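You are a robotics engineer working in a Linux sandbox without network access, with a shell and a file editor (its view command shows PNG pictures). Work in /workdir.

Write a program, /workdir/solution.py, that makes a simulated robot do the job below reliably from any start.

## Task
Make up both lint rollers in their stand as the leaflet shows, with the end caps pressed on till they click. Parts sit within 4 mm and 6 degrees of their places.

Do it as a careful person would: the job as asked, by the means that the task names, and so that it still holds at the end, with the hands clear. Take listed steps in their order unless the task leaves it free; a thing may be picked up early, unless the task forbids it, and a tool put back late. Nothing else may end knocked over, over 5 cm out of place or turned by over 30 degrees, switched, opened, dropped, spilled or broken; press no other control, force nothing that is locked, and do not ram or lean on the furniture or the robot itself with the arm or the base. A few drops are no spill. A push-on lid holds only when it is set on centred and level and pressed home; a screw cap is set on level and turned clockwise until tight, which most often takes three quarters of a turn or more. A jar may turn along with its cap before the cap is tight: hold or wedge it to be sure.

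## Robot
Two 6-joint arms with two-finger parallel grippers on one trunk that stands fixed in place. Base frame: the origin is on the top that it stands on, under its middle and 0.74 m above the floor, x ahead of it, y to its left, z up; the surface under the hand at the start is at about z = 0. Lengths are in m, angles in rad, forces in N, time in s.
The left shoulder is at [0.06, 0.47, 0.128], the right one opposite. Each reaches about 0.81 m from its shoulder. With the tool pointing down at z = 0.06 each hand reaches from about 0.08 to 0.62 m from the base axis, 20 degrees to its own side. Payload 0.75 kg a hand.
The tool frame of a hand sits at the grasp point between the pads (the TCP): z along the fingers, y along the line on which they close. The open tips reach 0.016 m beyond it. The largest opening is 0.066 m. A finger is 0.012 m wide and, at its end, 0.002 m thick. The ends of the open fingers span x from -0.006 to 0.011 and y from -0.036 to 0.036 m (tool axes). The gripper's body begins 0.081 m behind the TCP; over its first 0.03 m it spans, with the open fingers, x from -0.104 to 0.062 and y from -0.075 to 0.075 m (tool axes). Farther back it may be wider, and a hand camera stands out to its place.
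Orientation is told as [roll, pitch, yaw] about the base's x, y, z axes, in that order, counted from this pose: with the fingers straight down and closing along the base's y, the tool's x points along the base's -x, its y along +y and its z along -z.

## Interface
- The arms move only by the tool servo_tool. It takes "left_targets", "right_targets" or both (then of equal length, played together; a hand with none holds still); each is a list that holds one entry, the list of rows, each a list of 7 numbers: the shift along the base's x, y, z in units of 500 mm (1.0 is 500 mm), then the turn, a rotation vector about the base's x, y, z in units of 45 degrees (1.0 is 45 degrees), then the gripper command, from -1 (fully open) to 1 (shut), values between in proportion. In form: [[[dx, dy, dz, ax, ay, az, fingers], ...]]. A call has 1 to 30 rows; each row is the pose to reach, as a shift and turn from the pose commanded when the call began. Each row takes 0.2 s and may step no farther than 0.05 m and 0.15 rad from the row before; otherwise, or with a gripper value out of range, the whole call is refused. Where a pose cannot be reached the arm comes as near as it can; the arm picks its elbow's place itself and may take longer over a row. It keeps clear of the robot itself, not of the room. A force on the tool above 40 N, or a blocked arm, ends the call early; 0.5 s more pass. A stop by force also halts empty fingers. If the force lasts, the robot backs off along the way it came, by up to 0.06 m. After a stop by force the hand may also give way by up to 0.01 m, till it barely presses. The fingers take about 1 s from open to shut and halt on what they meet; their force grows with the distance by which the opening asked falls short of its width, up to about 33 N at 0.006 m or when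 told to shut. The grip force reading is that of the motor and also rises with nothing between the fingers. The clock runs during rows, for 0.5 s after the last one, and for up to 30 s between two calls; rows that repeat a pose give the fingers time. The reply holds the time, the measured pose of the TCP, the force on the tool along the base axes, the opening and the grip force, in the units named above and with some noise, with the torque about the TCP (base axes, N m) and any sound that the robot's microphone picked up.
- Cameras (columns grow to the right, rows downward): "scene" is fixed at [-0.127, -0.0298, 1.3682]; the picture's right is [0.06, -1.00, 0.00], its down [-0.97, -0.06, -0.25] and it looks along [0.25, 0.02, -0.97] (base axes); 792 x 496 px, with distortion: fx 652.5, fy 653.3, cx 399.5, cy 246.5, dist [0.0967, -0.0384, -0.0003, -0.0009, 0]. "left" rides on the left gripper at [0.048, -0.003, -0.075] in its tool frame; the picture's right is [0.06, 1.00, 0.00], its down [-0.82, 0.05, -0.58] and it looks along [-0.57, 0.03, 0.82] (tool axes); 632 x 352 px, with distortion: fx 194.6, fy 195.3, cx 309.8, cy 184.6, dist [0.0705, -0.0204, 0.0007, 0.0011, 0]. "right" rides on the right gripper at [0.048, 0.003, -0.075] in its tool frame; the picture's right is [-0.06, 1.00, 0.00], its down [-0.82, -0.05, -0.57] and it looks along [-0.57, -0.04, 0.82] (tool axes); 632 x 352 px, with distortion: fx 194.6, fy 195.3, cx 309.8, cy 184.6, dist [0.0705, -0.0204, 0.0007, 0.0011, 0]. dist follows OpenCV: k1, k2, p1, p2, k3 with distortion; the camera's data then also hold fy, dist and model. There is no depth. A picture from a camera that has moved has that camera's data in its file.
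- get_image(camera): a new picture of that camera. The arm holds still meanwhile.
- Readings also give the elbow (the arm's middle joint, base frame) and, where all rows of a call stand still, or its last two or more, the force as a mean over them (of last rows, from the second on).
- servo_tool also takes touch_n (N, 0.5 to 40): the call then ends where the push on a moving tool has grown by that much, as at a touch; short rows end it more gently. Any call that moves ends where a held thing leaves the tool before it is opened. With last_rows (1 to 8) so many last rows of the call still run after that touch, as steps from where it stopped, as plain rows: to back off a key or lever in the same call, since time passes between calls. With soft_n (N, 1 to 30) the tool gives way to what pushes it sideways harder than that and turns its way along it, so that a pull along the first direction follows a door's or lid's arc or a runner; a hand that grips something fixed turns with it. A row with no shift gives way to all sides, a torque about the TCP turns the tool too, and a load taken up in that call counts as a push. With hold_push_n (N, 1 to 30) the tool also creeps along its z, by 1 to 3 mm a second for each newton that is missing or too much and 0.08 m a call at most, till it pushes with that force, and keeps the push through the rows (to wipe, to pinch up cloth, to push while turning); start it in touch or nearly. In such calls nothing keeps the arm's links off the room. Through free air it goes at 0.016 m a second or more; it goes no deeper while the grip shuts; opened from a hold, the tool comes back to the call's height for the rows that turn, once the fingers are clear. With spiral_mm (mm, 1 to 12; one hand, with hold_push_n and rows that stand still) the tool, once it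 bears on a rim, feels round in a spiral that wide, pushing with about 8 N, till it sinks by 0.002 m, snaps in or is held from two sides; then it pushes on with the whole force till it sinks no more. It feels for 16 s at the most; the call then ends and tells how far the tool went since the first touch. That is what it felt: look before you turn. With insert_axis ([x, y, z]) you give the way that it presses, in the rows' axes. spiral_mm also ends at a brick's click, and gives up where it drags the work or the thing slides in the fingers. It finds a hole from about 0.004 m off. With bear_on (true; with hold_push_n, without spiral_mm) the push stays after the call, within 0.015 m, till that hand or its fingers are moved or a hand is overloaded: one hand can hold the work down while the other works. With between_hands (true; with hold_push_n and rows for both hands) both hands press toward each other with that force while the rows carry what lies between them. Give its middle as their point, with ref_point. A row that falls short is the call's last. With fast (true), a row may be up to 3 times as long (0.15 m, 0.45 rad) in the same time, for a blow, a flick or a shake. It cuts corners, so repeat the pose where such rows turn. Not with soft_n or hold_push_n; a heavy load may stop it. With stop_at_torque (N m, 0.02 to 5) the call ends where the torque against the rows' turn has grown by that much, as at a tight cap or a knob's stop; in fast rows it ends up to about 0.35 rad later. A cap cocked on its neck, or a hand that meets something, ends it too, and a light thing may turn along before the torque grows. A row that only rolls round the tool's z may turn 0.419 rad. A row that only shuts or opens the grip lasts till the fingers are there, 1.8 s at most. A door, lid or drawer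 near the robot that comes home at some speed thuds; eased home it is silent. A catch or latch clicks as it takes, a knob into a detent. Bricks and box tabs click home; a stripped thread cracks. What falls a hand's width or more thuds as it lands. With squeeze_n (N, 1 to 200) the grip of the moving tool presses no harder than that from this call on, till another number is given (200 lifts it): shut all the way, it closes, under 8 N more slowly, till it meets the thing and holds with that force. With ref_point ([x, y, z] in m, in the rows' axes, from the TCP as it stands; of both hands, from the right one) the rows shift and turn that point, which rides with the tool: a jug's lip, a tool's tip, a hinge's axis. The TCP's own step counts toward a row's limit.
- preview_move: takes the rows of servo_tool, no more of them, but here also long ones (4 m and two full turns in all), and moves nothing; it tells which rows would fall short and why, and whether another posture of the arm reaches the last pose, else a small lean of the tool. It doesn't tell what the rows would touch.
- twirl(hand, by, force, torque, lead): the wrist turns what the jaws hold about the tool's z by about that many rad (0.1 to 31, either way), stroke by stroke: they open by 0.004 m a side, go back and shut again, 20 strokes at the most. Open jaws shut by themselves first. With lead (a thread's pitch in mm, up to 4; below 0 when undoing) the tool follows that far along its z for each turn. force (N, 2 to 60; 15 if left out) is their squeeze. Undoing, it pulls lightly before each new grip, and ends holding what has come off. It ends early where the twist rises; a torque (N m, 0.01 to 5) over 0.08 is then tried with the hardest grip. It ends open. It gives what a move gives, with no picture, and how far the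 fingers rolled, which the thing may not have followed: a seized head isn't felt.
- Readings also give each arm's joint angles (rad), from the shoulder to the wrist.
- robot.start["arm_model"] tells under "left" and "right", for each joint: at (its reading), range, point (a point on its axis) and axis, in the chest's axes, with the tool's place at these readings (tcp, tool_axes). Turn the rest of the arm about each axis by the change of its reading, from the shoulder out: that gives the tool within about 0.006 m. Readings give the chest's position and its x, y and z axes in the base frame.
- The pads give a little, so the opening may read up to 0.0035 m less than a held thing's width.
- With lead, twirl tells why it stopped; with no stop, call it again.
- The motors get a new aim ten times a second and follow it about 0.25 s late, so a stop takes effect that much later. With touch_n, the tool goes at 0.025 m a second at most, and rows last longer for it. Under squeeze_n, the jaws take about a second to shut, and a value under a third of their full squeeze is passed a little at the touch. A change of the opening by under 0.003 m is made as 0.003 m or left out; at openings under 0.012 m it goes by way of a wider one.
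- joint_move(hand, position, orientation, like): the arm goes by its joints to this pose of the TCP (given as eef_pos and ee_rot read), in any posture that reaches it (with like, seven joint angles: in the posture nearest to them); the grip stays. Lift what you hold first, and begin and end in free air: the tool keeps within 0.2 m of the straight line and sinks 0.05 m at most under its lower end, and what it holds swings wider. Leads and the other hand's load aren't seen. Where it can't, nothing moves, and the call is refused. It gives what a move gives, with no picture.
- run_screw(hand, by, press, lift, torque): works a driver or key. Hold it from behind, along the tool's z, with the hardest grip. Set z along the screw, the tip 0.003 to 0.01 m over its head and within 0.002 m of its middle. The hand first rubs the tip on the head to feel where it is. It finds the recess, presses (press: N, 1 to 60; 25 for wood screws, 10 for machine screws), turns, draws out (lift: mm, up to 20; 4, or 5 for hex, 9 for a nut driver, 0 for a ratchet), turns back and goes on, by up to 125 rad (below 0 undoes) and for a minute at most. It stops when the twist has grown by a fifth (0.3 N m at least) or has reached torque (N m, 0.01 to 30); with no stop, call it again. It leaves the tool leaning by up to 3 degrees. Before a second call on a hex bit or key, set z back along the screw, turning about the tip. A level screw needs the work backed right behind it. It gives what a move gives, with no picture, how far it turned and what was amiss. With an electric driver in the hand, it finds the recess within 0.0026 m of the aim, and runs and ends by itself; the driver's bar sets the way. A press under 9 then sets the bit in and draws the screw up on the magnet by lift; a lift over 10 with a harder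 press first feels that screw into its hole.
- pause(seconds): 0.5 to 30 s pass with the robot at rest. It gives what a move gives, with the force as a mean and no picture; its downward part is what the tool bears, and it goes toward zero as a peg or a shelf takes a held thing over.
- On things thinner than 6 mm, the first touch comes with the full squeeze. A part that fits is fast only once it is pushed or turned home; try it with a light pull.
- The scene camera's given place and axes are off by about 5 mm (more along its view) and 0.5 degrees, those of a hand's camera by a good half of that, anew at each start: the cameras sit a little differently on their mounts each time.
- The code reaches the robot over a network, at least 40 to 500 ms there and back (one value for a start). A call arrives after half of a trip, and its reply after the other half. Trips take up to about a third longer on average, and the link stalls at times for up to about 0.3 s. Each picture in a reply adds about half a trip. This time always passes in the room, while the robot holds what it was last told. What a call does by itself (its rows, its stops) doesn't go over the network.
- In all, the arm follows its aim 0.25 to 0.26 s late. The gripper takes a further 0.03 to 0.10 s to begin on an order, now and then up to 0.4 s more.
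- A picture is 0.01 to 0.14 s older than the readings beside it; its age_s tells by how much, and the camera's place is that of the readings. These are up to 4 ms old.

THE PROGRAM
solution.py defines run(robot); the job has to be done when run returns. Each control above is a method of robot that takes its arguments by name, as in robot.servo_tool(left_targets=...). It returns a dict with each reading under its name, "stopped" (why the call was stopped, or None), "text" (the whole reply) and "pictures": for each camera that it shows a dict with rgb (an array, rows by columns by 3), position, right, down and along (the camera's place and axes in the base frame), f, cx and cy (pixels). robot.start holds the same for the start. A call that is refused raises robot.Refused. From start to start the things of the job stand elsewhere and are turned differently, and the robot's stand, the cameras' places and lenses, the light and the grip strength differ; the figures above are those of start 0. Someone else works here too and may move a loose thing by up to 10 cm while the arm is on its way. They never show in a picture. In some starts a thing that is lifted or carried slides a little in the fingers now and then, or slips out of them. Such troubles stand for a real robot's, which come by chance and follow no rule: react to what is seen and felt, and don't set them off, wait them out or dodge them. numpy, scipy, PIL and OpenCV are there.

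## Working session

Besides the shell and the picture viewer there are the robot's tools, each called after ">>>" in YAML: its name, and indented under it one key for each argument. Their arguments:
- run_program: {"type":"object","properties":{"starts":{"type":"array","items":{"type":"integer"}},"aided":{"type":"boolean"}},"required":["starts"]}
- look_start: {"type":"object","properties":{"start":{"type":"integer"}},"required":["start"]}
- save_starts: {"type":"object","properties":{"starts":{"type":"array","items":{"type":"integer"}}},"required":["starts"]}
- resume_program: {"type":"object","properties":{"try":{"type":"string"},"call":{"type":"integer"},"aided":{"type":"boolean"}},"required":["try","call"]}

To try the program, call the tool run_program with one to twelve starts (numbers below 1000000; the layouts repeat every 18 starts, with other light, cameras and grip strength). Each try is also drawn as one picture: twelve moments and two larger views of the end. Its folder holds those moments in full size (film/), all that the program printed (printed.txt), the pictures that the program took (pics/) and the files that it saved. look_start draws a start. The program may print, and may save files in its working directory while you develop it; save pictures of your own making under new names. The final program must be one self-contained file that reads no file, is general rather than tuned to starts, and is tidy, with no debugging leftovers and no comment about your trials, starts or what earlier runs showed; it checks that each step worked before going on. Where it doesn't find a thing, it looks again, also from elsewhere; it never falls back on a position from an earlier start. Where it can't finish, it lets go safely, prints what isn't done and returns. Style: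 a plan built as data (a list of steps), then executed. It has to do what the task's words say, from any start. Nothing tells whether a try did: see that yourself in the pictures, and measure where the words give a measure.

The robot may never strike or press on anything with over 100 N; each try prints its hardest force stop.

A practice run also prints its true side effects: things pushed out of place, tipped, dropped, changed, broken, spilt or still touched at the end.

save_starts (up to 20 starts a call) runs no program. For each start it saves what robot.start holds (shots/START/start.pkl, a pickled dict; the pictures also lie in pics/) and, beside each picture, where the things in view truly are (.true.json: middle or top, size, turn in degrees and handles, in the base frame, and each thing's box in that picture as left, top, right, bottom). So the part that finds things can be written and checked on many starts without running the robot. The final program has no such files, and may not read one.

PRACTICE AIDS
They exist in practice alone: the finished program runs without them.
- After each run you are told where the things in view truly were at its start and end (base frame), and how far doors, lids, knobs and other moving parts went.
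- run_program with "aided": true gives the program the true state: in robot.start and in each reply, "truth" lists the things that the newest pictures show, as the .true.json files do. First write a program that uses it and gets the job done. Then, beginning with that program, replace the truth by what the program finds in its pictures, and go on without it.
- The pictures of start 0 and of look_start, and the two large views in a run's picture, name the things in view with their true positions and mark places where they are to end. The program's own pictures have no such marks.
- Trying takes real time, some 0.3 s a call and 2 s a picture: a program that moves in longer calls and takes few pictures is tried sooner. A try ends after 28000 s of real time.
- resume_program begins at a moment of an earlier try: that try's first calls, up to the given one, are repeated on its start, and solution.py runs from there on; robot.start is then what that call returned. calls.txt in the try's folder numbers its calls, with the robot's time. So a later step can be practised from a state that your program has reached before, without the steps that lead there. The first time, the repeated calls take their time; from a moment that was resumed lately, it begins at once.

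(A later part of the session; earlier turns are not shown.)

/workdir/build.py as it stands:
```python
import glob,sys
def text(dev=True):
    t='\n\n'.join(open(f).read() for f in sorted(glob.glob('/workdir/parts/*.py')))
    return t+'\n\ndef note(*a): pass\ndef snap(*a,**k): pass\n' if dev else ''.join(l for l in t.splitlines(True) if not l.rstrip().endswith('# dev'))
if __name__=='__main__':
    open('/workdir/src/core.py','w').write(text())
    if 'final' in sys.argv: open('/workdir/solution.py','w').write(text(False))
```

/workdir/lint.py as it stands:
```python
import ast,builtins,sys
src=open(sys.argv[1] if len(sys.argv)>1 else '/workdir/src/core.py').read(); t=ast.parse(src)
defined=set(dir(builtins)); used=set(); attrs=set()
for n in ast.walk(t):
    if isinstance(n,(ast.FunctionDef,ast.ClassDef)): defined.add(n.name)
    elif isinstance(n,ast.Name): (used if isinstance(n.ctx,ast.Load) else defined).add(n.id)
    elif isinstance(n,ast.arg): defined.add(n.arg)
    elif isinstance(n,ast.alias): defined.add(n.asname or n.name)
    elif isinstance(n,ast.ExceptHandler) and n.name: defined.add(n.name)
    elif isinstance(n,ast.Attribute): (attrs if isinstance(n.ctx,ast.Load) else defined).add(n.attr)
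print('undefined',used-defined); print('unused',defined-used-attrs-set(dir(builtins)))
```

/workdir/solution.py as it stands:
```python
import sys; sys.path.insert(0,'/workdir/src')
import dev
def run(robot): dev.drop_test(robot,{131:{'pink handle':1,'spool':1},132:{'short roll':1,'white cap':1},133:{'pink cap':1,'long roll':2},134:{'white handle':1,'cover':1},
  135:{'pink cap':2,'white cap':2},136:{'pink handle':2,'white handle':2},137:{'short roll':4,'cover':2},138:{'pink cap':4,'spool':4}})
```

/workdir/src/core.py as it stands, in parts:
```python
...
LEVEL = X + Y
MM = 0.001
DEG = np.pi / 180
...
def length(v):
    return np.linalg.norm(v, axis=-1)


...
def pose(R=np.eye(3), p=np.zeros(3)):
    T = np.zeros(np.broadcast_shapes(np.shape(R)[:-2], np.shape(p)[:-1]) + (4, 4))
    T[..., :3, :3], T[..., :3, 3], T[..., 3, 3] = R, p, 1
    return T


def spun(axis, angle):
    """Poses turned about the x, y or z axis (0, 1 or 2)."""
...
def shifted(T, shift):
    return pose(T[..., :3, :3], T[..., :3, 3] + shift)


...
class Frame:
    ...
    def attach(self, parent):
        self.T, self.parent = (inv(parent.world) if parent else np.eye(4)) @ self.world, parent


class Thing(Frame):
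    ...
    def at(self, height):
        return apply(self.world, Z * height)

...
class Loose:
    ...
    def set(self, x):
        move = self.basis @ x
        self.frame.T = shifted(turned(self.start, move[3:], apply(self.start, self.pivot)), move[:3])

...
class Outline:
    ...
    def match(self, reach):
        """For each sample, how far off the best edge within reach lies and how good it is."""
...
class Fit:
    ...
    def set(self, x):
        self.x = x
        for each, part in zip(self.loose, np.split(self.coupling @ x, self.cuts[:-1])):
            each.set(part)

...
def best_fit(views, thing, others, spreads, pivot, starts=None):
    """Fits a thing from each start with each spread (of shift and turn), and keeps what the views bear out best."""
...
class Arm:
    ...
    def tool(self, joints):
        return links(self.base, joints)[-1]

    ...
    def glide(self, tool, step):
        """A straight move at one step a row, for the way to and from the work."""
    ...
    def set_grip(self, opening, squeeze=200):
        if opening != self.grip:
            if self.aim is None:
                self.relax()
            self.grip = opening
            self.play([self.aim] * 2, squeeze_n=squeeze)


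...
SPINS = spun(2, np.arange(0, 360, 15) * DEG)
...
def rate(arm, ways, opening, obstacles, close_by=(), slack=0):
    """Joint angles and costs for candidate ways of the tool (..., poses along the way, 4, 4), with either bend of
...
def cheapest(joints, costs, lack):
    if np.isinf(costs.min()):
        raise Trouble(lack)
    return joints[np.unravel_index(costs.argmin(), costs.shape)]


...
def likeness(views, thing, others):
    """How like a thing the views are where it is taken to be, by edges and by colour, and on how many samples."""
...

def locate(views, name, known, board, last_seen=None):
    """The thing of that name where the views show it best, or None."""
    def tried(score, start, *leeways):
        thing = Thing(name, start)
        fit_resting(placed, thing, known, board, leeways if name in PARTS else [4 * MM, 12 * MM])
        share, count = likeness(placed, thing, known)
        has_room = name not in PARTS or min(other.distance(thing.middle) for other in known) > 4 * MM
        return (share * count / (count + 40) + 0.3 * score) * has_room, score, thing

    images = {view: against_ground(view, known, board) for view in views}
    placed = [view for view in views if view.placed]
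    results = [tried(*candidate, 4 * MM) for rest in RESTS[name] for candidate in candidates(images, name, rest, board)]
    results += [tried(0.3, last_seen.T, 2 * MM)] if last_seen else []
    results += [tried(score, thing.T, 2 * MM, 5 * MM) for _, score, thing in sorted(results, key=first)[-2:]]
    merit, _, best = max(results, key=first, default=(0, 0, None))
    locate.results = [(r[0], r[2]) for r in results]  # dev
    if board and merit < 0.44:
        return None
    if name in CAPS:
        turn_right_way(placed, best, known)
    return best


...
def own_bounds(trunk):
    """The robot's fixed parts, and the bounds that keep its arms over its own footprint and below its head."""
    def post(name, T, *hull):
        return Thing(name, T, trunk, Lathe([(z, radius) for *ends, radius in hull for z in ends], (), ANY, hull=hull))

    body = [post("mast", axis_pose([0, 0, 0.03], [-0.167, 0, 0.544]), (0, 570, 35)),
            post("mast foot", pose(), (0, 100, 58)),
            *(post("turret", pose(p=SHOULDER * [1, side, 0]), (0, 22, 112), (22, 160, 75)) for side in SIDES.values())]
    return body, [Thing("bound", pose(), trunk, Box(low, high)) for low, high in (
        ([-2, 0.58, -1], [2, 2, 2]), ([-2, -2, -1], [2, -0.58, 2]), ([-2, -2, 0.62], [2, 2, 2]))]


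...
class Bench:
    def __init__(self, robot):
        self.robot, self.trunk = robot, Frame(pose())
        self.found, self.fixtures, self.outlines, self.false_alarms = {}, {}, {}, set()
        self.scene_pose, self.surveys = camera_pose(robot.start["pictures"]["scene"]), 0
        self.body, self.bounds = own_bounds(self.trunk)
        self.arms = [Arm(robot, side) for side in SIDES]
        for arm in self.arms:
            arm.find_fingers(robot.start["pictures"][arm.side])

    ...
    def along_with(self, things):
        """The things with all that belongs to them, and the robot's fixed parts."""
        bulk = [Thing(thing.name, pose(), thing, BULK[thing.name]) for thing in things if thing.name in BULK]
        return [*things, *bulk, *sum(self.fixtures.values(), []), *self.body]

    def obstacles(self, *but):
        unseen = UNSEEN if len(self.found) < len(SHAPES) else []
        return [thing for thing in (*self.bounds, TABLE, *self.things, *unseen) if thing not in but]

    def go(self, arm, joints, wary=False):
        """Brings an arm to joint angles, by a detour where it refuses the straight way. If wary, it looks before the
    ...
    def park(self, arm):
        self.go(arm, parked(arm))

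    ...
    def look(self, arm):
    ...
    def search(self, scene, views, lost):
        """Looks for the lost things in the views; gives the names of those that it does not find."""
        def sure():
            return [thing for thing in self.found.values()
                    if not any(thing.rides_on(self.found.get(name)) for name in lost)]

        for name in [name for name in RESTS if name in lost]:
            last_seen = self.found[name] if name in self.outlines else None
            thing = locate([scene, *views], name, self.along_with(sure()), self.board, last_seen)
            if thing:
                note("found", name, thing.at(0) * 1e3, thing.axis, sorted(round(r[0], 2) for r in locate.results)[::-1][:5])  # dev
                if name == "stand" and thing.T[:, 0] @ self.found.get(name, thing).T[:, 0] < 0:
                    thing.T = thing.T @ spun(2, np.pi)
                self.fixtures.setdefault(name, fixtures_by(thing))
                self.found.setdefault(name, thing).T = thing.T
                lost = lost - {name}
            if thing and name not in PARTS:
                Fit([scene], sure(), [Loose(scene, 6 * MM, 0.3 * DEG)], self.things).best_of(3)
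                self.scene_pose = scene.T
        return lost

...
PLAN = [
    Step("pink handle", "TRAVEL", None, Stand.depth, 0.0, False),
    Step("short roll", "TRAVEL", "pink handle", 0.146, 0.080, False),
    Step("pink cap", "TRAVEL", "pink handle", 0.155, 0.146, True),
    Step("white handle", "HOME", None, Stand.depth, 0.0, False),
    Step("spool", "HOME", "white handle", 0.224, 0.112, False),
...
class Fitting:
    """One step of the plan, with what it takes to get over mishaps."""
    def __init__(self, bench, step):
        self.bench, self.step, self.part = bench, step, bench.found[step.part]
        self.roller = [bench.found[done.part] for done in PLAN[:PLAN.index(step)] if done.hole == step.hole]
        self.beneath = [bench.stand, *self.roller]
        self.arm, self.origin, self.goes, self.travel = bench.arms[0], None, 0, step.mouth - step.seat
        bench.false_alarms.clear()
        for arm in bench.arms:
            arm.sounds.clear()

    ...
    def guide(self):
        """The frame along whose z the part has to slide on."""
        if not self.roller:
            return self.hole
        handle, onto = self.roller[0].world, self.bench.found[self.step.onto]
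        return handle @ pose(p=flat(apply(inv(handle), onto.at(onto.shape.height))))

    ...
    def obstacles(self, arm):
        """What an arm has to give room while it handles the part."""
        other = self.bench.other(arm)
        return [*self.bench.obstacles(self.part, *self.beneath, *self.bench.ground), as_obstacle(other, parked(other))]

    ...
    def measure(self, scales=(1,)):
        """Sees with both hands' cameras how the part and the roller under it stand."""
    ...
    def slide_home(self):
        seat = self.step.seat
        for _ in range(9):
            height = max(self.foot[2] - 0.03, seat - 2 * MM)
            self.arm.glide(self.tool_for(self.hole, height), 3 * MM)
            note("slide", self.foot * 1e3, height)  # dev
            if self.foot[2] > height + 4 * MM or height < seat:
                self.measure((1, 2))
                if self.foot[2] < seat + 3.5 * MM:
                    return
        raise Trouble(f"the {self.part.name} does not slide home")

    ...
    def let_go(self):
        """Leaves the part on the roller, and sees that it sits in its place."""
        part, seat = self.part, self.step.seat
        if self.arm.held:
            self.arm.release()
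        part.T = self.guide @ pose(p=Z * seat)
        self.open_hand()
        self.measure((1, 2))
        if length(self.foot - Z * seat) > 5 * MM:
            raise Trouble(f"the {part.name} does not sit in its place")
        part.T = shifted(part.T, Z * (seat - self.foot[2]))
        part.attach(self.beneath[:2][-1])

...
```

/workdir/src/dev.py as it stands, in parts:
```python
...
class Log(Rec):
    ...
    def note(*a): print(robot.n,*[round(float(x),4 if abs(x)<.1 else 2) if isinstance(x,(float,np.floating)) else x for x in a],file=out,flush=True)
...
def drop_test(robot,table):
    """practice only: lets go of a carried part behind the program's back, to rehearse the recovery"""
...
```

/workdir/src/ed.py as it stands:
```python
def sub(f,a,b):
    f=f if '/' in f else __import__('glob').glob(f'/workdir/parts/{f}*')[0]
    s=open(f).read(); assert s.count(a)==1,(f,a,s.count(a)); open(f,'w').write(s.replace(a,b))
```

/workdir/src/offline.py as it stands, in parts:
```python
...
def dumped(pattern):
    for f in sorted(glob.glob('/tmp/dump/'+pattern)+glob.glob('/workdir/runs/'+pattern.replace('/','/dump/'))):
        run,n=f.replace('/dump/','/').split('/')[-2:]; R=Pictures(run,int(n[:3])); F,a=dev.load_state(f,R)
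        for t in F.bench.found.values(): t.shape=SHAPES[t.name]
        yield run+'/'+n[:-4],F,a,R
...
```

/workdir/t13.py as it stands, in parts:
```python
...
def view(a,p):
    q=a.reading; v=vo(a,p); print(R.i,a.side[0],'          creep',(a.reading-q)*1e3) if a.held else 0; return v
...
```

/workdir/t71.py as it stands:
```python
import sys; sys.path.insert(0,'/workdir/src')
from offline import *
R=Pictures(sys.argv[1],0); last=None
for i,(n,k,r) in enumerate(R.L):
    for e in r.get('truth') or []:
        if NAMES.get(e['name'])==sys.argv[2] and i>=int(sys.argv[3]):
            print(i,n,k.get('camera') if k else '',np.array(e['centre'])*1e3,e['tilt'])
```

```bash
cd /workdir && cat > t72.py <<'E'
import sys,time,re; sys.path.insert(0,'/workdir/src')
from offline import *
import collections
out=collections.defaultdict(list)
for run in sorted(glob.glob('runs/'+sys.argv[1])):
    run=run[5:]
    for step in PLAN:
        fs=sorted(glob.glob(f'runs/{run}/dump/*measure_{step.part.replace(" ","")}.pkl'))
        for kind,f in (('no',fs[0]),('yes',fs[-1])):
            for tag,F,a,R in dumped(run+'/'+f.split('/')[-1]):
                try: views=F.measure(*a)
                except Trouble: continue
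                g=Thing(step.part,F.guide@pose(p=Z*step.seat)); others=F.bench.things
                if kind=='no': F.part.name='x'
                else: others=[t for t in others if t is not F.part]
                l0=likeness(views,g,others)[0]
                best_fit(views,g,others,[np.array([[1,1,2],[1,1,0]])*[[MM],[DEG]]*s for s in (1,2)],Z*g.shape.height/2)
                out[step.part,kind].append((l0,likeness(views,g,others)[0]))
for k,v in out.items(): print(k,' '.join(f'{a:.2f}/{b:.2f}' for a,b in v))
E
export OMP_NUM_THREADS=1 OPENBLAS_NUM_THREADS=1; (python3 t72.py '020_start12[0-3]' > /tmp/a.txt &) ; python3 t72.py '020_start12[4-7]' > /tmp/b.txt; sleep 15; cat /tmp/a.txt /tmp/b.txt
```

```text
('pink handle', 'no') 0.07/0.14 0.13/0.14 0.08/0.12 0.08/0.12
('pink handle', 'yes') 0.72/0.79 0.61/0.77 0.63/0.73 0.64/0.73
('short roll', 'no') 0.14/0.22 0.18/0.29 0.14/0.19 0.13/0.20
('short roll', 'yes') 0.65/0.73 0.64/0.75 0.49/0.74 0.63/0.71
('pink cap', 'no') 0.12/0.14 0.10/0.16 0.11/0.16 0.13/0.18
('pink cap', 'yes') 0.56/0.75 0.54/0.70 0.51/0.61 0.57/0.67
('white handle', 'no') 0.19/0.25 0.22/0.29 0.16/0.22 0.15/0.22
('white handle', 'yes') 0.62/0.63 0.70/0.72 0.59/0.64 0.48/0.63
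('spool', 'no') 0.18/0.19 0.18/0.27 0.14/0.18 0.11/0.11
('spool', 'yes') 0.58/0.80 0.59/0.82 0.70/0.78 0.65/0.78
('long roll', 'no') 0.23/0.36 0.24/0.32 0.18/0.40 0.20/0.36
('long roll', 'yes') 0.57/0.66 0.53/0.68 0.46/0.68 0.52/0.64
('white cap', 'no') 0.22/0.33 0.20/0.33 0.27/0.35 0.21/0.35
('white cap', 'yes') 0.71/0.79 0.48/0.73 0.56/0.69 0.64/0.72
('cover', 'no') 0.18/0.52 0.26/0.34 0.12/0.32 0.17/0.33
('cover', 'yes') 0.56/0.61 0.56/0.60 0.58/0.60 0.48/0.59
('pink handle', 'no') 0.08/0.13 0.11/0.12 0.09/0.10 0.09/0.14
('pink handle', 'yes') 0.57/0.77 0.66/0.71 0.66/0.82 0.64/0.78
('short roll', 'no') 0.13/0.24 0.14/0.20 0.12/0.23 0.12/0.21
('short roll', 'yes') 0.44/0.68 0.52/0.75 0.64/0.79 0.51/0.78
('pink cap', 'no') 0.13/0.18 0.13/0.18 0.17/0.19 0.10/0.16
('pink cap', 'yes') 0.56/0.68 0.51/0.64 0.60/0.75 0.62/0.66
('white handle', 'no') 0.16/0.30 0.24/0.32 0.20/0.31 0.15/0.24
('white handle', 'yes') 0.42/0.62 0.67/0.68 0.64/0.70 0.65/0.67
('spool', 'no') 0.16/0.19 0.15/0.18 0.11/0.16 0.12/0.16
('spool', 'yes') 0.70/0.79 0.68/0.80 0.62/0.80 0.52/0.80
('long roll', 'no') 0.22/0.33 0.23/0.38 0.22/0.38 0.23/0.33
('long roll', 'yes') 0.60/0.69 0.42/0.72 0.54/0.69 0.53/0.66
('white cap', 'no') 0.22/0.34 0.28/0.35 0.30/0.44 0.26/0.35
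('white cap', 'yes') 0.69/0.70 0.57/0.71 0.68/0.69 0.55/0.69
('cover', 'no') 0.18/0.32 0.36/0.55 0.20/0.49 0.20/0.46
('cover', 'yes') 0.50/0.56 0.50/0.61 0.53/0.59 0.57/0.61
```

```bash
cd /workdir; python3 - <<'E'
import glob,re,collections
out=collections.defaultdict(list)
for f in glob.glob('/workdir/runs/0[12][9013]_*/out.txt'):
    if f.split('/')[3][:3]<'019': continue
    last={}
    for l in open(f):
        m=re.match(r'\d+ measure (.*?) foot .* like ([-\d.]+)',l)
        if m: last[m[1]]=float(m[2])
    for k,v in last.items(): out[k].append(v)
for k,v in out.items(): print(k,sorted(v)[:8])
E
cat parts/10_geometry.py | head -60; cat src/ed.py
```

```text
pink handle [0.69, 0.71, 0.72, 0.73, 0.73, 0.73, 0.73, 0.74]
short roll [0.65, 0.65, 0.66, 0.67, 0.67, 0.68, 0.68, 0.69]
pink cap [0.61, 0.64, 0.64, 0.64, 0.64, 0.65, 0.65, 0.66]
white handle [0.58, 0.61, 0.62, 0.62, 0.63, 0.63, 0.63, 0.64]
spool [0.76, 0.76, 0.77, 0.77, 0.78, 0.79, 0.79, 0.79]
long roll [0.58, 0.58, 0.59, 0.59, 0.61, 0.63, 0.63, 0.64]
white cap [0.66, 0.66, 0.67, 0.67, 0.67, 0.68, 0.68, 0.68]
cover [0.43, 0.49, 0.5, 0.51, 0.53, 0.53, 0.54, 0.54]
from collections import namedtuple
from contextlib import suppress
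from copy import copy
from itertools import product
from operator import itemgetter

import cv2
import numpy as np
from scipy import ndimage
from scipy.sparse.csgraph import dijkstra
from scipy.spatial.distance import cdist
from scipy.spatial.transform import Rotation

# ---------------------------------------------------------------------------------------------
# Rigid geometry
# ---------------------------------------------------------------------------------------------

X, Y, Z = np.eye(3)
LEVEL = X + Y
MM = 0.001
DEG = np.pi / 180
first = itemgetter(0)
random = np.random.default_rng(0)


class Trouble(Exception):
    """A step did not go as it should."""


class Refusal(Trouble):
    """The robot would not make a move."""


def length(v):
    return np.linalg.norm(v, axis=-1)


def unit(v):
    return np.asarray(v, float) / np.maximum(length(v), 1e-12)[..., None]


def flat(v):
    """The level part of a vector."""
    return np.asarray(v) * LEVEL


def rot(turn):
    return Rotation.from_rotvec(turn).as_matrix()


def turn_of(R):
    return Rotation.from_matrix(R).as_rotvec()


def swing(a, b):
    """The shortest turn that takes direction a to direction b."""
    axis = np.cross(a, b) + 1e-11 * np.cross(a, [0.6, 0.8, 0.0])
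    return unit(axis) * np.arctan2(length(axis), (a * b).sum(-1))[..., None]


def sub(f,a,b):
    f=f if '/' in f else __import__('glob').glob(f'/workdir/parts/{f}*')[0]
    s=open(f).read(); assert s.count(a)==1,(f,a,s.count(a)); open(f,'w').write(s.replace(a,b))
```

```bash
cd /workdir && python3 - <<'E'
import sys; sys.path.insert(0,'src')
from ed import sub
sub('70','''def locate(views''','''def dropped_into(seat, views, known):
    """The part that belongs in a seat, if the views show it there; or None."""
    part, placed = copy(seat), [view for view in views if view.placed]
    best_fit(placed, part, known, [([MM, MM, 2 * MM], LEVEL * DEG)], Z * part.shape.height / 2)
    note("in seat", part.name, *likeness(placed, part, known))  # dev
    return part if likeness(placed, part, known)[0] > 0.44 else None


def locate(views''')
sub('75','''        self.found, self.fixtures, self.outlines, self.false_alarms = {}, {}, {}, set()
''','''        self.found, self.fixtures, self.outlines, self.seats, self.false_alarms = {}, {}, {}, {}, set()
''')
sub('75','''            last_seen = self.found[name] if name in self.outlines else None
            thing = locate([scene, *views], name, self.along_with(sure()), self.board, last_seen)
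''','''            known, last_seen = self.along_with(sure()), self.found[name] if name in self.outlines else None
            thing = locate([scene, *views], name, known, self.board, last_seen)
            if not thing and name in self.seats:
                thing = dropped_into(self.seats[name], [scene, *views], known)
''')
sub('75','''                self.found.setdefault(name, thing).T = thing.T
''','''                entry = self.found.setdefault(name, thing)
                entry.T, entry.parent = thing.T, thing.parent
''')
sub('75','(0, 100, 58)','(0, 100, 53)')
sub('80','''        bench.false_alarms.clear()
''','''        bench.seats = {step.part: Thing(step.part, self.guide @ pose(p=Z * step.seat))}
        bench.seats[step.part].attach(self.carrier)
        bench.false_alarms.clear()
''')
sub('80','''        self.beneath = [bench.stand, *self.roller]
''','''        self.beneath, self.carrier = [bench.stand, *self.roller], [*self.roller, bench.stand][0]
''')
sub('80','''        self.measure((1, 2))
        if length(self.foot - Z * seat) > 5 * MM:
''','''        views = self.measure((1, 2))
        if likeness(views, part, self.bench.things)[0] < 0.4 or length(self.foot - Z * seat) > 5 * MM:
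''')
sub('80','part.attach(self.beneath[:2][-1])','part.attach(self.carrier)')
E
cat >> src/dev.py <<'E'
def start_number(): return int(os.getcwd().split('start')[-1])
def no_press(names):
    """practice only: leaves out the first press, to rehearse pressing from above"""
    old=core.Fitting.press_home
    core.Fitting.press_home=lambda s: None if s.arm.held and s.part.name in names else old(s)
def shove_stand(before,by):
    """practice only: the robot itself pushes the stand behind the program's back"""
    from core import rate,SPINS,cheapest,spun,shifted,DEG,Z,X,Y,unit,Stand
    old=core.Fitting.carry_out
    def carry_out(s):
        if s.part.name==before:
            b=s.bench; arm=b.arms[1]; st=b.stand; p=st.at(0.03)+Y*-0.02-X*0.055
            tools=shifted(SPINS@spun(1,np.array([165,150,135])*DEG)[:,None],p).reshape(-1,4,4)
            ways=np.stack([shifted(tools,d) for d in (Z*.06,0*Z,X*by)],-3)
            j,c=rate(arm,ways[:,:2],0,b.obstacles(*b.ground),b.ground); j=cheapest(j,c,'no shove')
            b.park(b.arms[0]); arm.set_grip(0,10); b.go(arm,j[0]); b.look(arm); T=arm.tool(j[1])
            for d in (0*Z,X*by,0*Z,Z*.06): arm.glide(shifted(T,d),.004)
            core.note('TESTSHOVE')
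        return old(s)
    core.Fitting.carry_out=carry_out
E
cat > stub_test.py <<'E'
import sys; sys.path.insert(0,'/workdir/src')
import dev
def run(robot):
    n=dev.start_number()
    if n in (139,140): dev.no_press(('pink cap','white cap'))
    if n==141: dev.shove_stand('pink cap',.05)
    if n==142: dev.shove_stand('long roll',.04)
    dev.drop_test(robot,{137:{'short roll':4,'cover':2}})
E
grep -n "class Stand" -A8 parts/20_shapes.py; python3 build.py && python3 lint.py && cp stub_test.py solution.py
```

```text
149:class Stand(Box):
150-    """The block with its two holes (sideways place, radius), each named as it is labelled."""
151-    half, height, depth = np.array([0.042, 0.085]), 0.046, 0.038
152-    holes = {"HOME": (0.0423, 0.0111), "TRAVEL": (-0.046, 0.0091)}
153-
154-    def __init__(self):
155-        rows = rectangle_edges(*self.half, self.height, ANY, 0.004)
156-        for y, radius in self.holes.values():
157-            radial = spokes(32)
undefined set()
unused {'run', 'hue', 'coarse'}
```

>>> run_program:
  starts: [137,139,140,141,142]
  aided: true

```text
start 137: the program ran to its end; ended at 721 s after 502 calls; force stops 0; side effects: none; picture: runs/024_start137/film.png
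truly, at the start (base frame, m): pink roller handle middle [0.313, -0.231, 0.03], turned -90.0 degrees; short sticky roll middle [0.424, -0.414, 0.032], turned -68.0 degrees; white roller handle middle [0.317, 0.169, 0.037], turned -90.0 degrees; blue spool middle [0.224, 0.287, 0.059], turned 50.0 degrees; long sticky roll middle [0.151, 0.298, 0.05], turned -47.0 degrees; clear roller cover middle [0.32, -0.414, 0.065], turned -123.0 degrees; pink end cap middle [0.165, -0.13, 0.013], turned 118.0 degrees; white end cap middle [0.4, 0.356, 0.008], turned 154.0 degrees; roller stand middle [0.315, -0.032, 0.031], turned -90.0 degrees; red felt board middle [0.315, -0.032, 0.019], turned -90.0 degrees; lint roller leaflet middle [0.575, 0.001, 0.133], turned -89.0 degrees
truly, at the end (base frame, m): pink roller handle middle [0.314, -0.078, 0.094], turned -68.0 degrees; short sticky roll middle [0.314, -0.079, 0.128], turned 50.0 degrees; white roller handle middle [0.316, 0.01, 0.128], turned -128.0 degrees; long sticky roll middle [0.315, 0.01, 0.178], turned -136.0 degrees; clear roller cover middle [0.315, 0.01, 0.188], turned 170.0 degrees; pink end cap middle [0.314, -0.078, 0.17], turned 29.0 degrees; white end cap middle [0.316, 0.01, 0.239], turned 48.0 degrees; pink t-shirt middle [0.384, -0.556, 0.041], its own corners (two of the hem, then the upper outer ends) [[0.465, -0.56, 0.006], [0.379, -0.579, 0.006], [0.364, -0.474, 0.015], [0.442, -0.615, 0.01]], the middle of its top edge [0.289, -0.503, 0.006], 16% lying open; small washing tub middle [0.39, -0.552, 0.045], turned 90.0 degrees; roller stand middle [0.315, -0.032, 0.031], turned -90.0 degrees; red felt board middle [0.315, -0.032, 0.019], turned -90.0 degrees; lint roller leaflet middle [0.575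, 0.001, 0.133], turned -89.0 degrees
Fitting the short roll: the short roll slipped from the fingers.
Fitting the cover: the cover slipped from the fingers.
Both rollers are made up.

start 139: the program ran to its end; ended at 850 s after 553 calls; force stops 0; side effects: none; picture: runs/024_start139/film.png
truly, at the start (base frame, m): pink roller handle middle [0.262, -0.231, 0.03], turned -90.0 degrees; short sticky roll middle [0.213, -0.3, 0.04], turned -105.0 degrees; white roller handle middle [0.267, 0.169, 0.037], turned -90.0 degrees; blue spool middle [0.306, 0.349, 0.051], turned 164.0 degrees; long sticky roll middle [0.376, 0.305, 0.058], turned 70.0 degrees; clear roller cover middle [0.146, -0.086, 0.073], turned 143.0 degrees; pink end cap middle [0.106, -0.216, 0.008], turned 120.0 degrees; white end cap middle [0.17, 0.281, 0.016], turned 154.0 degrees; roller stand middle [0.265, -0.032, 0.031], turned -90.0 degrees; red felt board middle [0.265, -0.032, 0.019], turned -90.0 degrees; lint roller leaflet middle [0.526, -0.017, 0.133], turned -88.0 degrees; pink t-shirt middle [0.334, -0.556, 0.041], its own corners (two of the hem, then the upper outer ends) [[0.415, -0.56, 0.006], [0.329, -0.579, 0.006], [0.313, -0.474, 0.015], [0.392, -0.615, 0.01]], the middle of its top edge [0.239, -0.503, 0.006], 16% lying open; small washing tub middle [0.34, -0.552, 0.045], turned 90.0 degrees
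truly, at the end (base frame, m): pink roller handle middle [0.266, -0.078, 0.094], turned -9.0 degrees; short sticky roll middle [0.266, -0.079, 0.128], turned -150.0 degrees; white roller handle middle [0.265, 0.01, 0.128], turned -161.0 degrees; blue spool middle [0.265, 0.01, 0.179], turned 72.0 degrees; long sticky roll middle [0.265, 0.01, 0.178], turned -22.0 degrees; clear roller cover middle [0.265, 0.009, 0.188], turned 174.0 degrees; pink end cap middle [0.266, -0.078, 0.171], turned 134.0 degrees; white end cap middle [0.265, 0.009, 0.239], turned 64.0 degrees; pink t-shirt middle [0.334, -0.556, 0.041], its own corners (two of the hem, then the upper outer ends) [[0.415, -0.56, 0.006], [0.329, -0.579, 0.006], [0.313, -0.474, 0.015], [0.392, -0.615, 0.01]], the middle of its top edge [0.239, -0.503, 0.006], 16% lying open; small washing tub middle [0.34, -0.552, 0.045], turned 90.0 degrees; lint roller leaflet middle [0.526, -0.017, 0.133], turned -88.0 degrees; roller stand middle [0.265, -0.032, 0.031], turned -90.0 degrees
Both rollers are made up.

start 140: the program ran to its end; ended at 726 s after 455 calls; force stops 1, the hardest at 40 N; side effects: none; picture: runs/024_start140/film.png
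truly, at the start (base frame, m): pink roller handle middle [0.212, -0.181, 0.03], turned -90.0 degrees; short sticky roll middle [0.222, -0.254, 0.04], turned -11.0 degrees; white roller handle middle [0.217, 0.219, 0.037], turned -90.0 degrees; blue spool middle [0.291, 0.309, 0.059], turned -43.0 degrees; long sticky roll middle [0.312, 0.456, 0.02], turned -179.0 degrees; clear roller cover middle [0.1, -0.021, 0.073], turned 11.0 degrees; pink end cap middle [0.34, -0.32, 0.016], turned -179.0 degrees; white end cap middle [0.099, 0.068, 0.016], turned 93.0 degrees; pink t-shirt middle [0.284, -0.506, 0.041], its own corners (two of the hem, then the upper outer ends) [[0.365, -0.51, 0.006], [0.279, -0.529, 0.006], [0.263, -0.424, 0.015], [0.342, -0.565, 0.01]], the middle of its top edge [0.189, -0.453, 0.006], 16% lying open; small washing tub middle [0.29, -0.502, 0.045], turned 90.0 degrees; roller stand middle [0.215, 0.018, 0.031], turned -90.0 degrees; red felt board middle [0.215, 0.018, 0.019], turned -90.0 degrees; lint roller leaflet middle [0.482, -0.04, 0.133], turned -89.0 degrees
truly, at the end (base frame, m): pink roller handle middle [0.215, -0.027, 0.094], turned 3.0 degrees; short sticky roll middle [0.214, -0.027, 0.128], turned 71.0 degrees; white roller handle middle [0.215, 0.06, 0.128], turned -160.0 degrees; long sticky roll middle [0.214, 0.06, 0.178], turned 90.0 degrees; clear roller cover middle [0.215, 0.06, 0.188], turned 43.0 degrees; pink end cap middle [0.215, -0.027, 0.171], turned -87.0 degrees; white end cap middle [0.215, 0.06, 0.239], turned 48.0 degrees; pink t-shirt middle [0.284, -0.506, 0.041], its own corners (two of the hem, then the upper outer ends) [[0.365, -0.51, 0.006], [0.279, -0.529, 0.006], [0.263, -0.424,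 0.015], [0.342, -0.565, 0.01]], the middle of its top edge [0.189, -0.453, 0.006], 16% lying open; small washing tub middle [0.29, -0.502, 0.045], turned 90.0 degrees; lint roller leaflet middle [0.482, -0.04, 0.133], turned -89.0 degrees
Fitting the pink cap: the right arm stopped: stopped in row 10 (right hand): the force on the tool passed its limit at 40 N (the readings are from after the stop); the commanded pose is now the measured one.
Both rollers are made up.

start 141: the program ran to its end; ended at 216 s after 145 calls; force stops 0; side effects: none; picture: runs/024_start141/film.png
truly, at the start (base frame, m): pink roller handle middle [0.263, -0.231, 0.03], turned -90.0 degrees; short sticky roll middle [0.273, -0.325, 0.04], turned -19.0 degrees; white roller handle middle [0.267, 0.169, 0.037], turned -90.0 degrees; blue spool middle [0.41, 0.345, 0.051], turned -128.0 degrees; long sticky roll middle [0.126, 0.074, 0.058], turned -155.0 degrees; clear roller cover middle [0.327, -0.413, 0.065], turned -38.0 degrees; pink end cap middle [0.325, -0.315, 0.016], turned 175.0 degrees; white end cap middle [0.421, 0.273, 0.012], turned 128.0 degrees; roller stand middle [0.265, -0.032, 0.031], turned -90.0 degrees; red felt board middle [0.265, -0.032, 0.019], turned -90.0 degrees; lint roller leaflet middle [0.53, -0.056, 0.133], turned -90.0 degrees; pink t-shirt middle [0.334, -0.556, 0.041], its own corners (two of the hem, then the upper outer ends) [[0.415, -0.56, 0.006], [0.329, -0.579, 0.006], [0.314, -0.474, 0.015], [0.392, -0.615, 0.01]], the middle of its top edge [0.239, -0.503, 0.006], 16% lying open; small washing tub middle [0.34, -0.552, 0.045], turned 90.0 degrees
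truly, at the end (base frame, m): pink roller handle middle [0.266, -0.077, 0.094], turned -55.0 degrees; short sticky roll middle [0.265, -0.077, 0.128], turned 71.0 degrees; white roller handle middle [0.267, 0.169, 0.037], turned -90.0 degrees; blue spool middle [0.41, 0.345, 0.051], turned -128.0 degrees; long sticky roll middle [0.126, 0.074, 0.058], turned -155.0 degrees; clear roller cover middle [0.327, -0.413, 0.065], turned -38.0 degrees; pink end cap middle [0.325, -0.315, 0.016], turned 175.0 degrees; white end cap middle [0.421, 0.273, 0.012], turned 128.0 degrees; pink t-shirt middle [0.334, -0.556, 0.041], its own corners (two of the hem, then the upper outer ends) [[0.415, -0.56, 0.006], [0.329, -0.579, 0.006], [0.314, -0.474, 0.015], [0.392, -0.615, 0.01]], the middle of its top edge [0.239, -0.503, 0.006], 16% lying open; small washing tub middle [0.34, -0.552, 0.045], turned 90.0 degrees; lint roller leaflet middle [0.53, -0.056, 0.133], turned -90.0 degrees; roller stand middle [0.265, -0.032, 0.031], turned -90.0 degrees; red felt board middle [0.265, -0.032, 0.019], turned -90.0 degrees
Stopped, as no shove. Not fitted: pink cap, white handle, spool, long roll, white cap, cover.

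start 142: the program ran to its end; ended at 404 s after 283 calls; force stops 0; side effects: none; picture: runs/024_start142/film.png
truly, at the start (base frame, m): pink roller handle middle [0.362, -0.181, 0.03], turned -90.0 degrees; short sticky roll middle [0.347, -0.313, 0.04], turned 178.0 degrees; white roller handle middle [0.367, 0.219, 0.037], turned -90.0 degrees; blue spool middle [0.273, 0.122, 0.059], turned -109.0 degrees; long sticky roll middle [0.146, 0.027, 0.019], turned -84.0 degrees; clear roller cover middle [0.246, -0.223, 0.073], turned -177.0 degrees; pink end cap middle [0.255, -0.079, 0.016], turned -73.0 degrees; white end cap middle [0.41, 0.328, 0.016], turned 137.0 degrees; roller stand middle [0.365, 0.018, 0.031], turned -90.0 degrees; red felt board middle [0.365, 0.018, 0.019], turned -90.0 degrees; lint roller leaflet middle [0.626, 0.024, 0.133], turned -88.0 degrees; pink t-shirt middle [0.434, -0.506, 0.041], its own corners (two of the hem, then the upper outer ends) [[0.515, -0.51, 0.006], [0.429, -0.529, 0.006], [0.413, -0.424, 0.015], [0.492, -0.565, 0.01]], the middle of its top edge [0.339, -0.453, 0.006], 16% lying open; small washing tub middle [0.44, -0.502, 0.045], turned 90.0 degrees
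truly, at the end (base frame, m): pink roller handle middle [0.366, -0.028, 0.094], turned -22.0 degrees; short sticky roll middle [0.366, -0.028, 0.128], turned -46.0 degrees; white roller handle middle [0.365, 0.06, 0.128], turned 155.0 degrees; blue spool middle [0.365, 0.06, 0.179], turned -154.0 degrees; long sticky roll middle [0.146, 0.027, 0.019], turned -84.0 degrees; clear roller cover middle [0.246, -0.223, 0.073], turned -177.0 degrees; pink end cap middle [0.366, -0.028, 0.17], turned -87.0 degrees; white end cap middle [0.41, 0.328, 0.016], turned 138.0 degrees; pink t-shirt middle [0.434, -0.506, 0.041], its own corners (two of the hem, then the upper outer ends) [[0.515, -0.51, 0.006], [0.429, -0.529, 0.006], [0.413, -0.424, 0.015], [0.492, -0.565, 0.01]], the middle of its top edge [0.339, -0.453, 0.006], 16% lying open; small washing tub middle [0.44, -0.502, 0.045], turned 90.0 degrees; roller stand middle [0.365, 0.018, 0.031], turned -90.0 degrees; red felt board middle [0.365, 0.018, 0.019], turned -90.0 degrees
Stopped, as no shove. Not fitted: long roll, white cap, cover.
```

```bash
cd /workdir && grep -E "in seat|TESTDROP|found (short|cover)" runs/024_start137/out.txt; for s in 139 140; do echo == $s; grep -B4 -A1 -E "pushed|TROUBLE" runs/024_start$s/out.txt | cut -c1-200; done
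```

```text
37 found short roll [ 420.4 -422.6    0. ] [ 0.  0.  1.] [0.6, 0.6, 0.56, 0.53, 0.35]
37 found cover [ 315.8 -422.4    0. ] [ 0.  0.  1.] [0.6, 0.59, 0.3, 0.29, 0.29]
110 TESTDROP short roll [310.2 -83.7 198.5]
392 TESTDROP cover [ 370.7 -221.8  151.7]
400 found cover [ 358.3 -180.9   33.2] [ 0.8  0.6 -0. ] [0.7, 0.7, 0.6, 0.6, 0.6]
441 found cover [ 359.7 -183.8   32.5] [ 0.8  0.6 -0. ] [0.8, 0.8, 0.79, 0.79, 0.35]
== 139
179 look right [-0.2 -0.3  0.2 -1.4  0.7 -1.4] True [[0.89, 65.0], [0.78, 131.0]]
180     servo right 294.9 F [-3.8, -7.3, -3.1] open 0.0 14.6  
184     servo right 301.5 F [1.4, 3.1, 4.4] open 0.0 14.7  
185     servo right 304.3 F [-2.6, -7.6, -6.0] open 0.0 14.6  ['heard: snap']
185 pushed 10 True
186     servo right 307.4 F [0.1, -1.8, -2.4] open 0.0 14.8  
--
497 look left [ 0.2 -0.1  0.2 -0.9  0.4  1.5] True [[0.73, 41.0], [0.73, 50.0]]
498     servo left 752.9 F [-3.0, 4.3, -0.7] open 0.0 0.0  
501     servo left 758.1 F [3.6, -8.0, 9.3] open 0.0 0.1  
502     servo left 761.2 F [1.0, -3.1, 1.7] open 0.0 0.1  ['heard: snap']
502 pushed 10 True
503     servo left 764.3 F [-1.0, 5.9, -5.9] open 0.0 0.1  
== 140
182 look right [ 0.3 -0.2  0.1 -1.1 -1.  -1.4] True [[0.82, 62.0], [0.75, 116.0]]
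183     servo right 292.6 F [-2.8, -8.5, -2.5] open 0.0 3.1  
186     servo right 297.9 F [0.6, 3.9, 4.3] open 0.0 2.8  
187     servo right 300.5 F [-2.3, -7.3, -3.3] open 0.0 2.8  
187 pushed 10 False
188     servo right 303.7 F [-1.6, -2.6, -0.2] open 0.0 3.0  
188 pushed 17 False
189     servo right 306.4 F [-3.0, -5.6, -2.4] open 0.0 0.0 stopped in row 10 (right hand): the force on the tool passed its limit at 40 N (the readings are from after the stop); the commanded pose is
189 TROUBLE the right arm stopped: stopped in row 10 (right hand): the force on the tool passed its limit at 40 N (the readings are from after the stop); the commanded pose is now the measured one
191     joint right 310.4 F [0.8, 2.6, 1.8] open 0.0 0.0  ['stops so far: 1, the hardest at 40 N']
--
404     joint left 636.7 F [5.8, -15.3, 8.8] open 0.0 12.8  ['stops so far: 1, the hardest at 40 N']
405     joint left 637.8 F [2.0, -2.3, -1.7] open 0.0 12.8  ['stops so far: 1, the hardest at 40 N']
406     servo left 640.6 F [-3.9, 8.5, -4.3] open 0.0 12.9  ['stops so far: 1, the hardest at 40 N']
407     servo left 643.2 F [-3.0, 7.6, -7.8] open 0.0 12.6  ['heard: snap', 'stops so far: 1, the hardest at 40 N']
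407 pushed 10 True
408     servo left 646.3 F [-4.1, 11.3, -9.8] open 0.0 13.1  ['stops so far: 1, the hardest at 40 N']
```

```bash
cd /workdir && grep -A22 "TESTDROP short" runs/024_start137/out.txt | cut -c1-220; echo; awk '$1>=160 && $1<=215' runs/024_start140/out.txt | cut -c1-230;  python3 t71.py 024_start140 'pink cap' 165 | head -50
```

```text
110 TESTDROP short roll [310.2 -83.7 198.5]
111     servo right 168.3 F [2.3, 8.0, 4.1] open 0.0661 0.0  
112     servo right 173.4 F [1.0, 2.5, -0.2] open 0.0 0.1  
112 TROUBLE the short roll slipped from the fingers
114     servo right 177.9 F [0.3, 2.7, 0.3] open 0.0539 0.0  
115     servo right 181.2 F [1.0, 3.1, 4.2] open 0.0539 0.0  
116 look left [-0.   0.  -0.5 -1.  -0.9  0.9] True [[0.6, 48.0], [0.71, 85.0]]
117 look right [ 0.2  0.6 -0.8  0.9  0.1  1. ] True [[0.84, 38.0], [0.79, 50.0]]
117 measure short roll foot [  0.6   0.6  80.9] tilt [-0.  -0.5] change [  0.4   0.4   0.9   0.2 -11.2   0. ] like 0.64 0.8 0.53 [[0.73, 118.0], [0.51, 94.0]] handle [-0.1  0.5 -0. ] [ 0.1 -0.1]
117       vs truth short roll [-4.7 -6.5  0.9] true tilt 0 [0.096, 0.16]
117       vs truth pink handle [-5.1 -7.1 -0.5] true tilt 0 [0.016, 0.171]
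117       vs truth stand [-5.1 -6.5 -0. ] true tilt 0 [0.008, 0.054]
119 look left [ 0.3  0.   0.  -0.4 -0.3  0.5] True [[0.64, 47.0], [0.76, 85.0]]
120 look right [-0.   0.7 -0.4  0.5  0.1  0.3] True [[0.84, 38.0], [0.86, 49.0]]
121 plan pink cap right 0.91 slope 55.0 h 19.01 [ 1.  -0.   2.2  0.4  0.9 -1.9]
124     servo right 190.3 F [0.5, 2.3, 1.6] open 0.0539 0.0  
132 look right [-0.8 -0.4 -0.1 -0.1  1.4  0.6] True [[0.91, 27.0], [0.63, 27.0]]
132 sight pink cap [-0.7  0.3 -0.6] [-0.3 -0.   0.9] 0.67 101
132       vs truth pink cap [-4.8 -7.  -0.5] true tilt 19 [-0.002, 0.028]
133     servo right 202.8 F [-0.9, 0.4, -1.9] open 0.0539 0.0  
134 look right [-0.2 -0.1  0.1  0.1  0.2 -0.1] True [[0.42, 12.0], [0.0, 0.0]]
134 sight pink cap [-0. -0. -0.] [-0.3 -0.   0.9] 0.71 140
134       vs truth pink cap [-4.9 -7.  -0.5] true tilt 19 [-0.002, 0.028]

163 look left [ 0.6 -0.1  0.2  2.1 -0.1  0.6] True [[0.56, 67.0], [0.79, 138.0]]
164 look right [-0.2 -0.3  0.1 -0.1 -0.   1.2] True [[0.93, 33.0], [0.81, 57.0]]
164 measure pink cap foot [   0.6    0.4  178.4] tilt [ 0.3  0.7] change [-0.8 -0.4 -0.7 -6.4  0.6  4.6] like 0.7 0.77 0.54 0.69 [[0.58, 62.0], [0.8, 81.0]] handle [-0.6  0.7 -0. ] [-0.  -0.1]
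164       vs truth pink cap [-14.1 -24.4   1.4] true tilt 1 [0.193, 0.21]
164       vs truth pink handle [-13.7 -24.7  -0.5] true tilt 0 [0.016, 0.171]
164       vs truth short roll [-13.9 -24.5  -0. ] true tilt 0 [0.096, 0.16]
164       vs truth stand [-15.1 -24.3  -0. ] true tilt 0 [0.008, 0.054]
169 look left [ 0.2  0.   0.1  2.  -0.2  0.4] True [[0.55, 67.0], [0.79, 138.0]]
170 look right [-0.2 -0.4  0.1  0.   0.4  1.9] True [[0.91, 34.0], [0.78, 61.0]]
170 measure pink cap foot [  0.2  -0.1 158.2] tilt [ 0.1 -0.5] change [ 0.2 -0.1 -0.3  5.4  2.5 -3.9] like 0.69 0.77 0.49 0.64 [[0.6, 62.0], [0.75, 82.0]] handle [-0.6  0.6 -0. ] [ 0.   0.1]
170       vs truth pink cap [-14.6 -24.6   0.2] true tilt 0 [0.173, 0.19]
170       vs truth pink handle [-13.8 -24.6  -0.5] true tilt 0 [0.016, 0.171]
170       vs truth short roll [-13.9 -24.5  -0. ] true tilt 0 [0.096, 0.16]
170       vs truth stand [-15.2 -24.3  -0. ] true tilt 0 [0.008, 0.054]
171     servo right 272.0 F [0.7, 1.5, -0.7] open 0.0317 24.9  
172 look left [ 0.1 -0.   0.   1.7 -0.5  0.2] True [[0.55, 67.0], [0.8, 138.0]]
173 look right [-0.2 -0.3  0.2  0.4  0.2  1.6] True [[0.9, 35.0], [0.76, 66.0]]
173 measure pink cap foot [ -0.    0.7 148.3] tilt [-0.4 -0. ] change [ 0.1  0.1 -0.1  1.7 -0.3 -1.2] like 0.68 0.8 0.5 0.54 [[0.49, 60.0], [0.81, 83.0]] handle [-0.5  0.8  0. ] [-0.2 -0.4]
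173       vs truth pink cap [-14.1 -24.8   1.3] true tilt 0 [0.163, 0.179]
173       vs truth pink handle [-13.9 -24.9  -0.5] true tilt 0 [0.016, 0.171]
173       vs truth short roll [-14.2 -25.   -0. ] true tilt 0 [0.096, 0.16]
173       vs truth stand [-15.1 -24.2  -0. ] true tilt 0 [0.008, 0.054]
174     servo right 275.5 F [0.9, -0.7, -1.0] open 0.0547 0.1  
175     servo right 279.2 F [-0.2, 2.9, -0.8] open 0.0547 0.1  
176 look left [-0.  -0.2  0.2  2.2  0.2  1.1] True [[0.56, 67.0], [0.8, 138.0]]
177 look right [-0.1 -0.5  0.2 -0.5  0.4  0.6] True [[0.76, 44.0], [0.73, 84.0]]
177 measure pink cap foot [ -0.1   0.4 148.1] tilt [-1.2 -0.1] change [  0.2   0.2   2.1 -18.5   1.5   0. ] like 0.68 0.79 0.22 0.59 [[0.61, 86.0], [0.74, 102.0]] handle [-0.5  0.8  0. ] [-0.  -0.5]
177       vs truth pink cap [-13.8 -25.2   1.1] true tilt 0 [0.163, 0.179]
177       vs truth pink handle [-13.7 -25.   -0.5] true tilt 0 [0.016, 0.171]
177       vs truth short roll [-13.9 -25.2  -0. ] true tilt 0 [0.096, 0.16]
177       vs truth stand [-15.1 -24.1  -0. ] true tilt 0 [0.008, 0.054]
182 look right [ 0.3 -0.2  0.1 -1.1 -1.  -1.4] True [[0.82, 62.0], [0.75, 116.0]]
183     servo right 292.6 F [-2.8, -8.5, -2.5] open 0.0 3.1  
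186     servo right 297.9 F [0.6, 3.9, 4.3] open 0.0 2.8  
187     servo right 300.5 F [-2.3, -7.3, -3.3] open 0.0 2.8  
187 pushed 10 False
188     servo right 303.7 F [-1.6, -2.6, -0.2] open 0.0 3.0  
188 pushed 17 False
189     servo right 306.4 F [-3.0, -5.6, -2.4] open 0.0 0.0 stopped in row 10 (right hand): the force on the tool passed its limit at 40 N (the readings are from after the stop); the commanded pose is now the measured one ['stops 
189 TROUBLE the right arm stopped: stopped in row 10 (right hand): the force on the tool passed its limit at 40 N (the readings are from after the stop); the commanded pose is now the measured one
191     joint right 310.4 F [0.8, 2.6, 1.8] open 0.0 0.0  ['stops so far: 1, the hardest at 40 N']
192     servo right 313.3 F [0.4, 3.4, 1.4] open 0.0 0.0  ['heard: snap', 'stops so far: 1, the hardest at 40 N']
194 look left [-0.3 -0.1 -0.  -0.3  0.1  0.8] True [[0.88, 5.0], [0.0, 0.0]]
195 look right [ 0.3 -0.1  0.1 -0.4 -1.3  0.5] True [[0.81, 41.0], [0.78, 99.0]]
196 plan white handle left 0.87 slope 15.0 h 76.04 [-0.8 -0.1  2.3 -0.4  1.1 -0.5]
197     joint right 317.6 F [10.3, 11.1, 6.8] open 0.0 0.0  ['stops so far: 1, the hardest at 40 N']
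198     joint right 319.2 F [11.1, 4.4, 8.5] open 0.0 0.1  ['stops so far: 1, the hardest at 40 N']
199     servo left 320.7 F [-0.8, -1.7, -1.8] open 0.0461 0.0  ['stops so far: 1, the hardest at 40 N']
200     joint left 322.2 F [1.6, -0.6, 5.4] open 0.0461 0.2  ['stops so far: 1, the hardest at 40 N']
202     joint left 323.9 F [2.1, -0.2, 6.2] open 0.0461 0.1  ['stops so far: 1, the hardest at 40 N']
203 look left [-0.6 -0.3 -2.1 -1.7  4.3 -1.4] True [[0.68, 32.0], [0.59, 85.0]]
203 sight white handle [-0.2  0.   0.1] [ 1.  0. -0.] 0.81 253
203       vs truth white handle [-19.6 -25.1   0.6] true tilt 90 [0.007, 0.067]
204     servo left 328.3 F [-2.0, 1.4, -2.7] open 0.0461 0.0  ['stops so far: 1, the hardest at 40 N']
205 look left [-0.4 -0.2 -0.9 -2.3  0.9 -0.7] True [[0.45, 7.0], [0.22, 24.0]]
205 sight white handle [-0.1  0.   0.1] [ 1.  0. -0.] 0.81 256
205       vs truth white handle [-19.7 -25.1   0.7] true tilt 90 [0.007, 0.067]
206     joint left 330.3 F [2.6, -0.5, 6.8] open 0.0461 0.0  ['stops so far: 1, the hardest at 40 N']
207     joint left 331.3 F [1.0, -3.0, -1.6] open 0.0461 0.0  ['stops so far: 1, the hardest at 40 N']
207 at grip [-0.2  0.4 -0.2  1.5 -0.2 -3.7]
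208     servo left 332.9 F [-0.2, -2.6, 0.4] open 0.0223 24.6  ['stops so far: 1, the hardest at 40 N']
209     servo left 336.6 F [-2.0, 0.0, -4.9] open 0.0223 24.8  ['stops so far: 1, the hardest at 40 N']
210     joint left 338.5 F [4.3, -3.3, 4.6] open 0.0223 24.9  ['stops so far: 1, the hardest at 40 N']
211     joint left 339.9 F [4.6, -4.5, 3.4] open 0.0223 25.2  ['stops so far: 1, the hardest at 40 N']
212     joint left 341.4 F [6.6, -7.9, -2.0] open 0.0223 25.6  ['stops so far: 1, the hardest at 40 N']
213     joint left 342.7 F [1.5, -1.2, 6.2] open 0.0223 25.5  ['stops so far: 1, the hardest at 40 N']
215     joint left 344.4 F [0.9, -2.4, 7.1] open 0.0223 25.6  ['stops so far: 1, the hardest at 40 N']
165 get_image scene [215. -27. 201.] 1
166 joint_move None [215. -27. 183.] 0
167 joint_move None [214. -27. 181.] 0
168 joint_move None [215. -27. 181.] 0
169 get_image left [215. -27. 181.] 0
170 get_image right [215. -27. 182.] 0
171 servo_tool None [214. -27. 171.] 0
172 get_image left [214. -27. 171.] 0
173 get_image right [214. -27. 171.] 0
174 servo_tool None [214. -27. 171.] 0
175 servo_tool None [214. -27. 171.] 0
176 get_image left [214. -27. 171.] 0
177 get_image right [214. -27. 171.] 0
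178 joint_move None [214. -27. 171.] 0
179 joint_move None [214. -27. 171.] 0
180 joint_move None [214. -27. 171.] 0
181 joint_move None [214. -27. 171.] 0
182 get_image right [214. -27. 171.] 0
183 servo_tool None [214. -27. 171.] 0
184 joint_move None [214. -27. 171.] 0
185 joint_move None [214. -27. 171.] 0
186 servo_tool None [215. -24. 171.] 7
187 servo_tool None [214. -25. 171.] 6
188 servo_tool None [214. -26. 171.] 5
189 servo_tool None [213. -27. 171.] 8
190 pause None [213. -28. 171.] 4
191 joint_move None [213. -28. 171.] 2
192 servo_tool None [215. -27. 171.] 0
193 get_image scene [215. -27. 171.] 0
194 get_image left [215. -27. 171.] 0
195 get_image right [215. -27. 171.] 0
196 get_image scene [215. -27. 171.] 0
197 joint_move None [215. -27. 171.] 0
198 joint_move None [215. -27. 171.] 0
199 servo_tool None [215. -27. 171.] 0
200 joint_move None [215. -27. 171.] 0
201 get_image scene [215. -27. 171.] 0
202 joint_move None [215. -27. 171.] 0
203 get_image left [215. -27. 171.] 0
204 servo_tool None [215. -27. 171.] 0
205 get_image left [215. -27. 171.] 0
206 joint_move None [215. -27. 171.] 0
207 joint_move None [215. -27. 171.] 0
208 servo_tool None [215. -27. 171.] 0
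209 servo_tool None [215. -27. 171.] 0
210 joint_move None [215. -27. 171.] 0
211 joint_move None [215. -27. 171.] 0
212 joint_move None [215. -27. 171.] 0
213 joint_move None [215. -27. 171.] 0
214 get_image scene [215. -27. 171.] 0Exception ignored on flushing sys.stdout:
BrokenPipeError: [Errno 32] Broken pipe
```

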